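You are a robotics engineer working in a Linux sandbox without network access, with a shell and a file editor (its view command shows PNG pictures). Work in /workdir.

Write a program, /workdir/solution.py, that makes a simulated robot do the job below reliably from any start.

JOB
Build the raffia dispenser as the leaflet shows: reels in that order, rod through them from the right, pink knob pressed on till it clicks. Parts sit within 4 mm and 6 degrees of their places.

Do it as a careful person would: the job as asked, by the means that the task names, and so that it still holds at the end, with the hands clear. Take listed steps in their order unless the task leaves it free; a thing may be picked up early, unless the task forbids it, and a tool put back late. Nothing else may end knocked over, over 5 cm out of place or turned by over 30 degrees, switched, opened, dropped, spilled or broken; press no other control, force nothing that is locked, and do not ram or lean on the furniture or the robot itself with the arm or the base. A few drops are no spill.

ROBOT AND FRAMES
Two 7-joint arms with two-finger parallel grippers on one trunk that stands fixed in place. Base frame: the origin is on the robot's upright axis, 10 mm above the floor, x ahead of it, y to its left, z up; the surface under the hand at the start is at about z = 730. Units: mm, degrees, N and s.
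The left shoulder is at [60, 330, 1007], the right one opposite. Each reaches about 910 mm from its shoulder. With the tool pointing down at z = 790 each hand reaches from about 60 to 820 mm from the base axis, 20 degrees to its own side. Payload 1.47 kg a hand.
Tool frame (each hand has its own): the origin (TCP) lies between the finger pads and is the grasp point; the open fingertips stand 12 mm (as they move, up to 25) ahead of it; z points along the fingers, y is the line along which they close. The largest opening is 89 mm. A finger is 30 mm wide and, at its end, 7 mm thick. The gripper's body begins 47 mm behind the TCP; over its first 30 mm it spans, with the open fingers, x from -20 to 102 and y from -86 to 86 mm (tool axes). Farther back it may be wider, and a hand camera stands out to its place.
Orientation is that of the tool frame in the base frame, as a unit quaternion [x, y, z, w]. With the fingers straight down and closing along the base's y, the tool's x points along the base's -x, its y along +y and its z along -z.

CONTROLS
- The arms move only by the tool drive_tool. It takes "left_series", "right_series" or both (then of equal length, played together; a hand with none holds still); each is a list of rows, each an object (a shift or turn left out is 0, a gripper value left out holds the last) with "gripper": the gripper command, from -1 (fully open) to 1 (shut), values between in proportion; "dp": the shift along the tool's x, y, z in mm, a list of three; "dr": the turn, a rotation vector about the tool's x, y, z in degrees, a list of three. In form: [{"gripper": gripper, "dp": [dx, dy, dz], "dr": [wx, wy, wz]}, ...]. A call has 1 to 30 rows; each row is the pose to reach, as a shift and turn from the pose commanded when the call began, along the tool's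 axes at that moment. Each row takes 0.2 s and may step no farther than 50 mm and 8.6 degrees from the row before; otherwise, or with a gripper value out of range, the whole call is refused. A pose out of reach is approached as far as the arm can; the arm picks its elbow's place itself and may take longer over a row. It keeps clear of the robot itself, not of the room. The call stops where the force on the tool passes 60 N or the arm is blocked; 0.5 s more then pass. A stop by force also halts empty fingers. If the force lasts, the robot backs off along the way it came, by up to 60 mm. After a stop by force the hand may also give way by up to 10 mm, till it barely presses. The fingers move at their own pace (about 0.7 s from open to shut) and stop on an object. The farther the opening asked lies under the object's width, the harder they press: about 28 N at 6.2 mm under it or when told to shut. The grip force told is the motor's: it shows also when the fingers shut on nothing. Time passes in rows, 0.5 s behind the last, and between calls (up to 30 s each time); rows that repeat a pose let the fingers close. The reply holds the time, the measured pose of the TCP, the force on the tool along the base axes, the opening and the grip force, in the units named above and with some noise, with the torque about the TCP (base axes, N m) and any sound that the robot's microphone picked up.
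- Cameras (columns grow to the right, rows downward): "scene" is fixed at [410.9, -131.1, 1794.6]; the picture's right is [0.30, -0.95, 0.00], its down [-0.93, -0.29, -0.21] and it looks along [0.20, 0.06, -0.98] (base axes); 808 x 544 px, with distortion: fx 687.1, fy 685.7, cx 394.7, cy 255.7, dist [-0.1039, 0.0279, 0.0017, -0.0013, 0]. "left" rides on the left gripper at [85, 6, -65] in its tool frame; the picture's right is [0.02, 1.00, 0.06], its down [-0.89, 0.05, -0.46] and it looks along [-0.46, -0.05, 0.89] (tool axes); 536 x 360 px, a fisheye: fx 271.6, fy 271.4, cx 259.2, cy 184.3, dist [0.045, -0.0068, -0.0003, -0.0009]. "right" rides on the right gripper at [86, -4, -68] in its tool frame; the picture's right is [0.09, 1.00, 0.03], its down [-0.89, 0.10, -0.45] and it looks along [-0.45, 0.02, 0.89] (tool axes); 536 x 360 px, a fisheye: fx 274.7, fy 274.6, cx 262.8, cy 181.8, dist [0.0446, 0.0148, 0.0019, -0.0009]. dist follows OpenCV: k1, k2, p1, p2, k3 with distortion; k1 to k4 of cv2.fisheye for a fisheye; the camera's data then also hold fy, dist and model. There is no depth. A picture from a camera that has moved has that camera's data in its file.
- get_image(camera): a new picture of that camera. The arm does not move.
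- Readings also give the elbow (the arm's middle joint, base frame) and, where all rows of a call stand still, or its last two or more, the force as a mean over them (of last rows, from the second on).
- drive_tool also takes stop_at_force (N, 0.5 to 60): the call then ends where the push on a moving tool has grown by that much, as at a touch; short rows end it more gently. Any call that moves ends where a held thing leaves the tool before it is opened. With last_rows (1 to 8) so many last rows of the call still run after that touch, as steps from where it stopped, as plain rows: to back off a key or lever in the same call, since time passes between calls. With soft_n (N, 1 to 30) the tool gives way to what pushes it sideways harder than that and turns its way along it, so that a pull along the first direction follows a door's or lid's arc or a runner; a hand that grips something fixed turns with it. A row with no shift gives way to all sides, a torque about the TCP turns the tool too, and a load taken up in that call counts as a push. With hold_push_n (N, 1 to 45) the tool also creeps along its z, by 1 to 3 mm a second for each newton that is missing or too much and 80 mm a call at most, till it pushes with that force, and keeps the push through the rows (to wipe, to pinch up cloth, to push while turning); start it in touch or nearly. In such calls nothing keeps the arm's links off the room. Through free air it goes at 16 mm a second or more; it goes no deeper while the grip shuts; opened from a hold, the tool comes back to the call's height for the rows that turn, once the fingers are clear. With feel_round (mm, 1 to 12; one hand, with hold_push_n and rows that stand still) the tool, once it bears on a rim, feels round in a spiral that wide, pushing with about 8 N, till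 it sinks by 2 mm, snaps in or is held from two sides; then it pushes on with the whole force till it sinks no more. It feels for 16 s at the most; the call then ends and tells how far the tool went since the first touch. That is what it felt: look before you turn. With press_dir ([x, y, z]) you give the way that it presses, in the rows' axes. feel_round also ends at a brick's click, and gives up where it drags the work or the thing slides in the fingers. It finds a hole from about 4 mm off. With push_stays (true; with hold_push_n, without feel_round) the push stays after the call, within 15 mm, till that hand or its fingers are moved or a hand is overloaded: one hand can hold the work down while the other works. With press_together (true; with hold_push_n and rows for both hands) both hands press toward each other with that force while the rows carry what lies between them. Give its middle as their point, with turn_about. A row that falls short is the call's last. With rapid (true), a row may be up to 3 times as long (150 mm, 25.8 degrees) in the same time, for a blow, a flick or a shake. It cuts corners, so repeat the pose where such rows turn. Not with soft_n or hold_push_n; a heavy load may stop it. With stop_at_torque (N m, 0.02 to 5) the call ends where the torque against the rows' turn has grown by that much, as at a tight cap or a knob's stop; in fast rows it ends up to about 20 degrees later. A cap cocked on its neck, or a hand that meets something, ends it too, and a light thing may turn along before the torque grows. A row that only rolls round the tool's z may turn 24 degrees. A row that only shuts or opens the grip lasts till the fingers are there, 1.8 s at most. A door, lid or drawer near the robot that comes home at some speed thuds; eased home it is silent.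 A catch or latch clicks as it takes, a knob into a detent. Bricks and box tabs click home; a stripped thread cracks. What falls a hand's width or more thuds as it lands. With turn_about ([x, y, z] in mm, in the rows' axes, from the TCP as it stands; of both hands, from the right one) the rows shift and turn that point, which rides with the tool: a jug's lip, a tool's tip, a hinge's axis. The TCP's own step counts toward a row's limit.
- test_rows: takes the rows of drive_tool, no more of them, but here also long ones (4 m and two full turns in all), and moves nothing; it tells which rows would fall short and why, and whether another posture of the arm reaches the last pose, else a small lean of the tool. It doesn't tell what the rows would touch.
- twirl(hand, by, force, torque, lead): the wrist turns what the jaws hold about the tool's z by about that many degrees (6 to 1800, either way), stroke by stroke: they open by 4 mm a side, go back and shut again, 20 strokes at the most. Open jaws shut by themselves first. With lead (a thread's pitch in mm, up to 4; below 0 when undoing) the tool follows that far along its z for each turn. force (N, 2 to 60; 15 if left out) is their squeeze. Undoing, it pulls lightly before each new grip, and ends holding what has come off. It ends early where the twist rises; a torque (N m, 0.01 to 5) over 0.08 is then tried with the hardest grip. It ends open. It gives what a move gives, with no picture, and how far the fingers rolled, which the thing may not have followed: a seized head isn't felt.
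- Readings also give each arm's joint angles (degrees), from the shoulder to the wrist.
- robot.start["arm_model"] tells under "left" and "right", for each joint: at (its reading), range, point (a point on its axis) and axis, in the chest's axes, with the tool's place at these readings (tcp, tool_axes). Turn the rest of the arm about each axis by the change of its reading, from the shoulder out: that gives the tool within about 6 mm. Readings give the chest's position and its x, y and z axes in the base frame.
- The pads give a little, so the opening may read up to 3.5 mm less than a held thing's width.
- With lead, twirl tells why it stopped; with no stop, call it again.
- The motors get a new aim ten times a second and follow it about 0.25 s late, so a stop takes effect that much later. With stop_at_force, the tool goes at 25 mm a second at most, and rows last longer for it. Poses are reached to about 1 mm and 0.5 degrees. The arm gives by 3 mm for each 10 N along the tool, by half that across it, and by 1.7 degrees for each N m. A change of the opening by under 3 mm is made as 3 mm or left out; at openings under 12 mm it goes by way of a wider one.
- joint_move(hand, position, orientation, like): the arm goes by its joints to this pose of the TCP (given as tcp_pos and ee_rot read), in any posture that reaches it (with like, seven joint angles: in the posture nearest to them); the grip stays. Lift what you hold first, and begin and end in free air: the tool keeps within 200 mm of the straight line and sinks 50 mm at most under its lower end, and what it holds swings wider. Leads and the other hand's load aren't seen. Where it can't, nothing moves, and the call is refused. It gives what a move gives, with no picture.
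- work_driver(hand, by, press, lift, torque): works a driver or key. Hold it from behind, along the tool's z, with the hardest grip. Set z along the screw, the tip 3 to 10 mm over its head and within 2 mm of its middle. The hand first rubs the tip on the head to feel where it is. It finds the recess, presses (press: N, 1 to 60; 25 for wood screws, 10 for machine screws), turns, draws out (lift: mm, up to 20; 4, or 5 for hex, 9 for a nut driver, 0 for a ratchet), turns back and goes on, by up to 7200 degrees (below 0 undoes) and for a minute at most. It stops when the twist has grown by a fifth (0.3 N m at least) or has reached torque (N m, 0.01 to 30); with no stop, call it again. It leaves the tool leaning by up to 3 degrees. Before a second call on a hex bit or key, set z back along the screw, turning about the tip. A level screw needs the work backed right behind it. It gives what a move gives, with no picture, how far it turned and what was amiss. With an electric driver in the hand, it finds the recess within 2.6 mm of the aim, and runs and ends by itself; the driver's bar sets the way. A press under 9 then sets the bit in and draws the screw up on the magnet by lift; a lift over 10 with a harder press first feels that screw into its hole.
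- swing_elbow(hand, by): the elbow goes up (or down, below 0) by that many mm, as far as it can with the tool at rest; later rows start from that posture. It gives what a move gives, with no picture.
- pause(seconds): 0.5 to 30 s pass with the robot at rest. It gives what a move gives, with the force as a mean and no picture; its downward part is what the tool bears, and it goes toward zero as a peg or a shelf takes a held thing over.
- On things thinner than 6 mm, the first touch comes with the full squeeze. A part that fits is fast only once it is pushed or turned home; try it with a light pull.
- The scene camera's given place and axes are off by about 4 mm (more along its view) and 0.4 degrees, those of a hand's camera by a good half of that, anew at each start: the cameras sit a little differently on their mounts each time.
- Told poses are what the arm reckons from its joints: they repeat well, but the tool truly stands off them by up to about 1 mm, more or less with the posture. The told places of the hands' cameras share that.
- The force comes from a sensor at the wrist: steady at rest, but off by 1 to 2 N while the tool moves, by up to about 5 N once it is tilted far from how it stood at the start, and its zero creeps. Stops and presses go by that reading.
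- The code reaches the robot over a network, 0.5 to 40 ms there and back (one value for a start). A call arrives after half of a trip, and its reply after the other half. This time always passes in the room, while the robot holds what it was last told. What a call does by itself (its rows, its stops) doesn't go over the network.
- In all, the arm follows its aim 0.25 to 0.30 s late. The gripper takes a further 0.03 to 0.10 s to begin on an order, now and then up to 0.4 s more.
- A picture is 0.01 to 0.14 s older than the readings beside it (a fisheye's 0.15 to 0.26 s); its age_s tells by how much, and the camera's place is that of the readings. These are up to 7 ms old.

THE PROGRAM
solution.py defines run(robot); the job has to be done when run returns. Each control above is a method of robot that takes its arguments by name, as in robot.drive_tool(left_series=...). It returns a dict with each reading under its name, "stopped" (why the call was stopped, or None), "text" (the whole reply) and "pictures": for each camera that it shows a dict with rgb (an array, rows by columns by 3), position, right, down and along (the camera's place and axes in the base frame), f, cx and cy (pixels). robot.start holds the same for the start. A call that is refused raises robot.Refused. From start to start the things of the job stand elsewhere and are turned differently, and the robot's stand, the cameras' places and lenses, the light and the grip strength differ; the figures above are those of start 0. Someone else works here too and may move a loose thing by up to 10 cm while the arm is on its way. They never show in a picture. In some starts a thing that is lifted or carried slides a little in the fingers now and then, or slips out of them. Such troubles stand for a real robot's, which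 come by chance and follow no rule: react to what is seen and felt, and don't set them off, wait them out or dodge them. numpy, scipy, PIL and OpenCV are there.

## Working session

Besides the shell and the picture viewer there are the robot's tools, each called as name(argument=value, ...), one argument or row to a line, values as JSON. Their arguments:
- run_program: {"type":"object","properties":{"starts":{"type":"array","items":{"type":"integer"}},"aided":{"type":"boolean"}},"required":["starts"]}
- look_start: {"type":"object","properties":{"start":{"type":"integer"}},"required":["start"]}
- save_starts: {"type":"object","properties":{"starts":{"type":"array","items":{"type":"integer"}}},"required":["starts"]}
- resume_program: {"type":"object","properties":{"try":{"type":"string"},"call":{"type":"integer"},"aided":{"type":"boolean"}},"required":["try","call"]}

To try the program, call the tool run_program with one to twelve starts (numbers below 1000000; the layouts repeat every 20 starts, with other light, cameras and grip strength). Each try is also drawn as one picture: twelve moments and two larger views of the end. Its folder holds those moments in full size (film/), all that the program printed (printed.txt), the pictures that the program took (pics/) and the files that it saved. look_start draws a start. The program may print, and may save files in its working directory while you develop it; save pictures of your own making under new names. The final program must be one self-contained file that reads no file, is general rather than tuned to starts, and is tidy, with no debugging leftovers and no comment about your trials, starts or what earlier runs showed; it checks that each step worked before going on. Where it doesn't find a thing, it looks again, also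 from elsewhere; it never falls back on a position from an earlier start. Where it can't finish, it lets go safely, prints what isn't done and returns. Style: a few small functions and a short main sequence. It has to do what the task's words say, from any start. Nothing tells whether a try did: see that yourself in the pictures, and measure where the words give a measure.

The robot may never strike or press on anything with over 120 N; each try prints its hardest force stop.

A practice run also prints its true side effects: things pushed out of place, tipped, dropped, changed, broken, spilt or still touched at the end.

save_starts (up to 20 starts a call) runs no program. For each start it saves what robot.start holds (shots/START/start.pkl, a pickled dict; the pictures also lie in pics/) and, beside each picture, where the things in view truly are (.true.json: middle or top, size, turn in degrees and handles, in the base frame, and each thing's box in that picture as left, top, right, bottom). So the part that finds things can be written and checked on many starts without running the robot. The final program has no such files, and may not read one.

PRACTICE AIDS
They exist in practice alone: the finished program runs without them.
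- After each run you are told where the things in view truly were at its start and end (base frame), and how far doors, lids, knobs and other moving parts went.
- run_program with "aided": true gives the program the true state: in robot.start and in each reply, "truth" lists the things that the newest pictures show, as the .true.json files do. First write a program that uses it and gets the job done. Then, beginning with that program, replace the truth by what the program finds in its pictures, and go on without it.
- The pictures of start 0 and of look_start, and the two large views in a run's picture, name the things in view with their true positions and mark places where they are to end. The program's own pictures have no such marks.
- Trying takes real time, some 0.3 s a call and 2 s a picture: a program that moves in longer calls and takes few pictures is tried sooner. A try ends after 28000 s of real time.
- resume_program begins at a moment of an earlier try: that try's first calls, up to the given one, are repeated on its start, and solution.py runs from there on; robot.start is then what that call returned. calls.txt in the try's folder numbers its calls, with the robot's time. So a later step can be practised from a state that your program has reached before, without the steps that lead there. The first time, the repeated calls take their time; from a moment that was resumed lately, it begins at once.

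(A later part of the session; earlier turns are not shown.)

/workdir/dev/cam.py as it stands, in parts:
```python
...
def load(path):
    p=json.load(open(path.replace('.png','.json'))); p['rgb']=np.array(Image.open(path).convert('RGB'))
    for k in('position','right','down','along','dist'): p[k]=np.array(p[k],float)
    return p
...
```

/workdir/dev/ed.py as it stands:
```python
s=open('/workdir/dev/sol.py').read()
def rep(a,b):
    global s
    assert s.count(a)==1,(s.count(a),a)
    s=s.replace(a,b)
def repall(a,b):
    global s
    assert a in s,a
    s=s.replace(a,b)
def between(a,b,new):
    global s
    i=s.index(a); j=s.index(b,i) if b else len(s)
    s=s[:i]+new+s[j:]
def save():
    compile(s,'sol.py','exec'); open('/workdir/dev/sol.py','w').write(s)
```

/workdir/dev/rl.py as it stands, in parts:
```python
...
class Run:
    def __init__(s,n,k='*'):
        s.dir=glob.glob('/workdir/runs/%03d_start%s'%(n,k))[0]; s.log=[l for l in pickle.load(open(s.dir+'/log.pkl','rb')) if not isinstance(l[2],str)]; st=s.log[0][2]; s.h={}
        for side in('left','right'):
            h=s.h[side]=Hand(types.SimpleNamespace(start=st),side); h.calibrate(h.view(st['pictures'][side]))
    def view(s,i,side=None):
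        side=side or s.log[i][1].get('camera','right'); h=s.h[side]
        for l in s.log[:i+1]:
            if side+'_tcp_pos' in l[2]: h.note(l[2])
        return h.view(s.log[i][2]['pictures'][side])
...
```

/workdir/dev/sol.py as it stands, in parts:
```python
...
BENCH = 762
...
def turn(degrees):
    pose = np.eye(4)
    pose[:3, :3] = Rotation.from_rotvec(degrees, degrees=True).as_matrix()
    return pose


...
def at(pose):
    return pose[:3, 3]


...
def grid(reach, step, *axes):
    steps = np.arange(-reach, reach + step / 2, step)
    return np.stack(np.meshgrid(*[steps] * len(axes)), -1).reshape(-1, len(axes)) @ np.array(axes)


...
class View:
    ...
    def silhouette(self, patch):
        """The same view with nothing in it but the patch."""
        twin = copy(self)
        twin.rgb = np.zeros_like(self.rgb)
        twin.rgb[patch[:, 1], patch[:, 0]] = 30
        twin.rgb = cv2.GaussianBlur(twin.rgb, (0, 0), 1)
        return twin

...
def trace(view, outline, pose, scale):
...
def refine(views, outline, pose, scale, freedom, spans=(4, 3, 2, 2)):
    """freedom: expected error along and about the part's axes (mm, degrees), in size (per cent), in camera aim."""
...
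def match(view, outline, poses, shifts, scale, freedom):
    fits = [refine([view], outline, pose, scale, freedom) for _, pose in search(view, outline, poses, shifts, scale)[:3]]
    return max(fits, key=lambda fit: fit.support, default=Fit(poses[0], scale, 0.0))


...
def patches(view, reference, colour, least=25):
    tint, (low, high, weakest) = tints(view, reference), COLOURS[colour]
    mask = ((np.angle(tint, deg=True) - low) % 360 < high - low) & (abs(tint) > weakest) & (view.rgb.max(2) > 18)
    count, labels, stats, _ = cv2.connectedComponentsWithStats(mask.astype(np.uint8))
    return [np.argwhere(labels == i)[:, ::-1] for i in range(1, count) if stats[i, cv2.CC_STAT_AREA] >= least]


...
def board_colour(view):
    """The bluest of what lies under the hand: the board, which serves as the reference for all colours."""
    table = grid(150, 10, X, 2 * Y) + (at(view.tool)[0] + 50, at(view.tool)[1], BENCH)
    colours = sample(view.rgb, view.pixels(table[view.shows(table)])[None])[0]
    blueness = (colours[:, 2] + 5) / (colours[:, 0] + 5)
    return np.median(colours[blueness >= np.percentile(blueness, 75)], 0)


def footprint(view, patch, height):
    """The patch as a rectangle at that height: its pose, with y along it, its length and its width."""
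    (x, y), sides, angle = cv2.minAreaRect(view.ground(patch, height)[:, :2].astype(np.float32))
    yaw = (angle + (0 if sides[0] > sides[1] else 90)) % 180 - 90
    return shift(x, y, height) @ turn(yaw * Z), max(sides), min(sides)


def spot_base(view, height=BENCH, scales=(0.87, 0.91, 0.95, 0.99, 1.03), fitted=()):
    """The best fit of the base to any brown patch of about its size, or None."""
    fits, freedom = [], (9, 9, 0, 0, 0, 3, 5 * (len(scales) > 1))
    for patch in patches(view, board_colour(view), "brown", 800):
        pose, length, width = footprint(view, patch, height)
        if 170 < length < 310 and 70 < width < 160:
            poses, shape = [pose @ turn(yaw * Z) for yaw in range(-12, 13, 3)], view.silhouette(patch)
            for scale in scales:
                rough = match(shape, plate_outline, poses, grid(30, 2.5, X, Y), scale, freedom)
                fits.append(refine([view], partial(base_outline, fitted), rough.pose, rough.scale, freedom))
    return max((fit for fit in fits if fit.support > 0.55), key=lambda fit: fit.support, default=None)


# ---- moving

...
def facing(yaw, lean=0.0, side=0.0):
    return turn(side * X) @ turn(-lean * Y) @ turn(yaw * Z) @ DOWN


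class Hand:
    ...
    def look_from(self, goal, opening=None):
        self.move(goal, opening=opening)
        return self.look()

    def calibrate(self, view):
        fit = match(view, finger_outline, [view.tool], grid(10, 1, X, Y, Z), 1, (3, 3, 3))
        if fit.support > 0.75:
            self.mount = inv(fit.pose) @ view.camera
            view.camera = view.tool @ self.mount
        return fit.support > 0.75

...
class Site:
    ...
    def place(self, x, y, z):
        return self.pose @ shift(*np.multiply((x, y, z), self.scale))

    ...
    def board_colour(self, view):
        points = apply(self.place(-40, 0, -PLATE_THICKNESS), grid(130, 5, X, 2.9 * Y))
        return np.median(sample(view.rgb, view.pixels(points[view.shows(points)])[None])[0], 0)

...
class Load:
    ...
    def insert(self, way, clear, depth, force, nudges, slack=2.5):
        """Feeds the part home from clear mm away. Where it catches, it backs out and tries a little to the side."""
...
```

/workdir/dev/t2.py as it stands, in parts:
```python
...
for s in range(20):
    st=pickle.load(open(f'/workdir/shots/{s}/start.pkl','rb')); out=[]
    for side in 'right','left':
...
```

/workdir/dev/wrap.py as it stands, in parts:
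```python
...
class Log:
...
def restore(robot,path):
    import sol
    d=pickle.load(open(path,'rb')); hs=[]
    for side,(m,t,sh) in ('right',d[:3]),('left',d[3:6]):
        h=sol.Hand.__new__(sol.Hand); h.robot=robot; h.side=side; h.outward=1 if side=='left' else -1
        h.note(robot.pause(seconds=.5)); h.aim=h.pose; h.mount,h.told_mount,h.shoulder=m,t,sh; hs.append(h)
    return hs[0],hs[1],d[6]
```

```bash
cd /workdir/dev && cat > t3.py <<'E'
from rl import *
def dbg(view):
    ims=[]
    freedom=(9,9,0,0,0,3,5)
    for patch in patches(view, board_colour(view), "brown", 800):
        pose, length, width = footprint(view, patch, 762)
        if 170 < length < 310 and 70 < width < 160:
            poses, shape = [pose @ turn(yaw * Z) for yaw in range(-12, 13, 3)], view.silhouette(patch)
            for scale in (0.87, 0.91, 0.95, 0.99, 1.03):
                rough = match(shape, plate_outline, poses, grid(30, 2.5, X, Y), scale, freedom)
                f=refine([view], partial(base_outline, ()), rough.pose, rough.scale, freedom)
                print(round(length),round(width),at(rough.pose),round(rough.scale,3),round(rough.support,2),len(trace(view,plate_outline,rough.pose,rough.scale)[0]),at(f.pose),round(f.scale,3),round(f.support,2))
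r=Run(10,3)
for i in 4,7: dbg(r.view(i)); print()
for s in 0,14:
    st=pickle.load(open(f'/workdir/shots/{s}/start.pkl','rb')); h=Hand(types.SimpleNamespace(start=st),'right'); v=h.view(st['pictures']['right']); h.calibrate(v); dbg(v); print()
E
python3 t3.py
```

```text
217 98 [ 500.49 -168.51  762.  ] 0.945 0.8 104 [ 502.43 -167.91  762.  ] 0.958 0.52
217 98 [ 500.47 -168.53  762.  ] 0.945 0.79 104 [ 502.44 -167.91  762.  ] 0.958 0.51
217 98 [ 500.49 -168.54  762.  ] 0.945 0.8 104 [ 502.44 -167.91  762.  ] 0.958 0.51
217 98 [ 500.48 -168.53  762.  ] 0.946 0.8 104 [ 502.44 -167.92  762.  ] 0.958 0.51
217 98 [ 500.47 -168.52  762.  ] 0.946 0.8 104 [ 502.44 -167.91  762.  ] 0.958 0.51
178 94 [528.82  97.44 762.  ] 0.81 0.29 104 [531.65  92.63 762.  ] 0.765 0.42
178 94 [526.43 116.87 762.  ] 0.95 0.25 104 [525.69 114.77 762.  ] 0.936 0.44
178 94 [526.85 117.39 762.  ] 0.955 0.27 104 [525.63 114.77 762.  ] 0.936 0.45
178 94 [531.59  78.95 762.  ] 0.965 0.26 104 [532.57  77.84 762.  ] 0.879 0.42
178 94 [531.82  77.85 762.  ] 0.971 0.24 104 [532.59  77.64 762.  ] 0.878 0.43

212 97 [ 500.42 -168.    762.  ] 0.944 0.79 104 [ 500.65 -167.41  762.  ] 0.957 0.85
212 97 [ 500.43 -167.98  762.  ] 0.944 0.79 104 [ 500.64 -167.41  762.  ] 0.957 0.85
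212 97 [ 500.43 -167.97  762.  ] 0.944 0.78 104 [ 500.65 -167.41  762.  ] 0.957 0.85
212 97 [ 500.43 -167.97  762.  ] 0.944 0.79 104 [ 500.64 -167.41  762.  ] 0.957 0.85
212 97 [ 494.6  -157.99  762.  ] 1.042 0.46 104 [ 495.21 -157.32  762.  ] 1.054 0.54
285 100 [524.31 108.26 762.  ] 0.848 0.25 76 [520.27  98.3  762.  ] 0.792 0.29
285 100 [550.29 113.14 762.  ] 0.897 0.26 82 [548.32 111.1  762.  ] 0.908 0.38
285 100 [549.02 118.61 762.  ] 0.992 0.24 78 [551.81 125.39 762.  ] 1.017 0.42
285 100 [552.16 125.1  762.  ] 0.996 0.28 76 [551.76 125.55 762.  ] 1.015 0.31
285 100 [552.92 128.11 762.  ] 1.017 0.25 75 [554.68 128.04 762.  ] 0.992 0.32

220 74 [ 365.15 -395.83  762.  ] 0.81 0.45 104 [ 364.19 -398.28  762.  ] 0.836 0.45
220 74 [ 365.15 -396.    762.  ] 0.812 0.46 104 [ 364.18 -398.19  762.  ] 0.836 0.45
220 74 [ 359.38 -401.27  762.  ] 0.933 0.34 104 [ 362.06 -406.65  762.  ] 0.993 0.57
220 74 [ 366.01 -389.89  762.  ] 0.858 0.34 104 [ 367.43 -390.3   762.  ] 0.905 0.64
220 74 [ 356.61 -407.34  762.  ] 0.989 0.28 104 [ 357.97 -407.4   762.  ] 1.013 0.4
208 98 [ 660.13 -175.43  762.  ] 0.885 0.74 104 [ 661.19 -174.82  762.  ] 0.922 0.64
208 98 [ 660.12 -175.29  762.  ] 0.885 0.74 104 [ 661.19 -174.82  762.  ] 0.922 0.64
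208 98 [ 660.09 -175.37  762.  ] 0.886 0.74 104 [ 661.19 -174.82  762.  ] 0.922 0.64
208 98 [ 660.05 -175.46  762.  ] 0.887 0.72 104 [ 661.18 -174.82  762.  ] 0.922 0.64
208 98 [ 660.02 -175.54  762.  ] 0.888 0.7 104 [ 661.18 -174.81  762.  ] 0.922 0.64

221 100 [ 436.76 -124.49  762.  ] 0.958 0.83 104 [ 436.92 -123.99  762.  ] 0.968 0.74
221 100 [ 436.77 -124.48  762.  ] 0.958 0.83 104 [ 436.92 -123.99  762.  ] 0.968 0.74
221 100 [ 436.77 -124.47  762.  ] 0.959 0.83 104 [ 436.92 -123.99  762.  ] 0.968 0.74
221 100 [ 436.77 -124.46  762.  ] 0.959 0.83 104 [ 436.92 -123.99  762.  ] 0.968 0.74
221 100 [ 436.77 -124.42  762.  ] 0.959 0.83 104 [ 436.92 -123.99  762.  ] 0.968 0.74
250 152 [ 434.88 -686.38  762.  ] 0.87 1.0 37 [ 438.76 -685.45  762.  ] 0.888 0.92
250 152 [ 430.48 -690.19  762.  ] 0.909 1.0 35 [ 434.93 -687.76  762.  ] 0.922 0.91
250 152 [ 426.51 -691.67  762.  ] 0.945 1.0 33 [ 431.71 -689.37  762.  ] 0.951 0.91
250 152 [ 420.96 -692.66  762.  ] 0.986 1.0 29 [ 426.63 -691.9   762.  ] 0.996 0.9
250 152 [ 417.24 -699.09  762.  ] 1.03 1.0 28 [ 420.49 -695.89  762.  ] 1.051 0.87
```

```bash
cd /workdir/dev && python3 - <<'E'
from ed import *
between("def spot_base","# ---- moving",'''def spot_base(view, height=BENCH, scales=(0.88, 0.95, 1.02), fitted=()):
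    """The base, as the brown patch that has its silhouette, or None."""
    fits, freedom = [], (9, 9, 0, 0, 0, 3, 5 * (len(scales) > 1))
    for patch in patches(view, board_colour(view), "brown", 800):
        pose, length, width = footprint(view, patch, height)
        if 170 < length < 310 and 70 < width < 160:
            poses, shape = [pose @ turn(yaw * Z) for yaw in range(-12, 13, 3)], view.silhouette(patch)
            fits += [match(shape, plate_outline, poses, grid(30, 2.5, X, Y), scale, freedom) for scale in scales]
    for fit in sorted(fits, key=lambda fit: -fit.support):
        if fit.support > 0.5 and len(trace(view, plate_outline, fit.pose, fit.scale)[0]) > 70:
            return refine([view], partial(base_outline, fitted), fit.pose, fit.scale, freedom)
    return None


''')
save()
E
python3 t2.py | awk '{printf "%s | ", $0} NR%2==0{print ""}' | sed 's/array//g; s/  */ /g'
cat > ../solution.py <<'E'
import sys,pickle,traceback; sys.path.insert(0,'/workdir/dev')
import sol
from sol import *
from wrap import Log,restore
def run(robot):
    robot=Log(robot); out=sys.stdout; sys.stdout=open('out.txt','w')
    try:
        R,L,site=sol.run(robot)
        R.look_from(site.place(10,0,130)@facing(0),89)
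        R.look_from(site.place(10,100,110)@facing(0))
        R.look_from(site.place(10,-100,110)@facing(0))
    except Failure as e: print('FAIL',e,file=out)
    except Exception: print(traceback.format_exc()[-400:],file=out)
    finally: robot.save(); sys.stdout.close(); sys.stdout=out
E
sed -i "s/h.robot=robot; h.side=side;/h.robot=robot; h.side=side; h.snapped=False;/" wrap.py
```

```text
0 (([-9.81, -1.82]), -0.3, 0.64) 0.6 (([-6.97, 8.39]), -0.6, 0.75) 0.3 | 1 (([-1.44, -0.55]), -0.3, 0.67) 0.3 (([-3.79, -0.49]), -0.3, 0.73) 0.3 | 
2 (([-1.32, -0.03]), -0.4, 0.88) 0.8 (([-1.05, 3.52]), -0.3, 0.8) 0.6 | 3 (([-2.43, -0.19]), 0.3, 0.86) 0.3 (([-1.86, 5.95]), 0.1, 0.78) 0.3 | 
4 (([ 1.46, -0.4 ]), -0.1, 0.74) 0.3 (([-0.72, -3.57]), -0.3, 0.83) 0.4 | 5 (([ -3.43, -10.68]), -0.5, 0.64) 0.6 (([-2.42, -9.99]), -0.7, 0.6) 0.3 | 
6 (([-3.06, -1.15]), 0.5, 0.89) 0.7 (([-0.52, 2.47]), 0.4, 0.81) 0.3 | 7 (([-4.53, -0.53]), 0.2, 0.89) 0.3 (([-2.52, 5.02]), 0.2, 0.79) 0.5 | 
8 (([ 2.73, -0.29]), 0.3, 0.87) 0.6 (([ 2.15, -1.87]), 0.2, 0.8) 0.3 | 9 (([-2.06, 0.46]), 0.3, 0.79) 0.3 (([-9.44, 4.17]), -1.3, 0.68) 0.6 | 
10 (([ 2.59, -3.31]), 0.3, 0.77) 0.6 (([ 0.65, -3.53]), 0.1, 0.79) 0.6 | 11 (([-3.09, -3.26]), 0.3, 0.87) 1.0 None 0.5 | 
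12 (([8.77, 3.17]), -0.1, 0.81) 0.3 (([ 6.16, -7.84]), -0.3, 0.88) 0.3 | 13 (([-3.78, 1.07]), -0.3, 0.84) 0.7 (([-1.97, 10.43]), -0.2, 0.8) 0.2 | 
14 (([ 0.92, -0.99]), 0.6, 0.74) 0.4 (([ 0.91, -5.68]), 0.5, 0.82) 0.3 | 15 (([-3.07, -1.53]), 0.5, 0.89) 0.6 (([-0.66, 5.09]), 0.6, 0.79) 0.3 | 
16 (([4.01, 6.5 ]), 0.1, 0.77) 0.2 (([-2.65, 9.18]), -0.1, 0.83) 0.3 | 17 (([-1.84, 0.99]), 0.2, 0.74) 0.3 (([-2.8 , 7.02]), -0.5, 0.73) 0.6 | 
18 (([ 6.36, -0.51]), 0.2, 0.94) 0.5 (([ 3.36, -10.64]), 0.2, 0.82) 0.6 | 19 (([ 7.96, -1.23]), -0.5, 0.84) 0.6 (([ 13.1 , -14.61]), -0.3, 0.72) 0.3 | 
0 [0.93 0.92] 0.945 0.9469 0.9476 [ 670.7 -172.89 753.22] 0.8376623376623377 | 1 [0.93 0.96] 0.986 0.9874 0.9893 [ 652.39 -198.04 762.05] 0.8944805194805194 | 
10 [1. 0.88] 0.931 0.9328 0.9345 [ 430.22 -180.97 770.5 ] 0.9243986254295533 | 14 [0.95 0.89] 0.953 0.9583 0.9583 [ 435.65 -122.66 765.69] 0.8597972972972973 | 
3 [0.51 0.85] 0.955 0.9662 0.9714 [ 501.44 -166.9 760.44] 0.6964285714285714 | 4 [0.55 0.84] 0.914 0.9322 0.9321 [495.25 -72.1 765.82] 0.7384868421052632 | 
```

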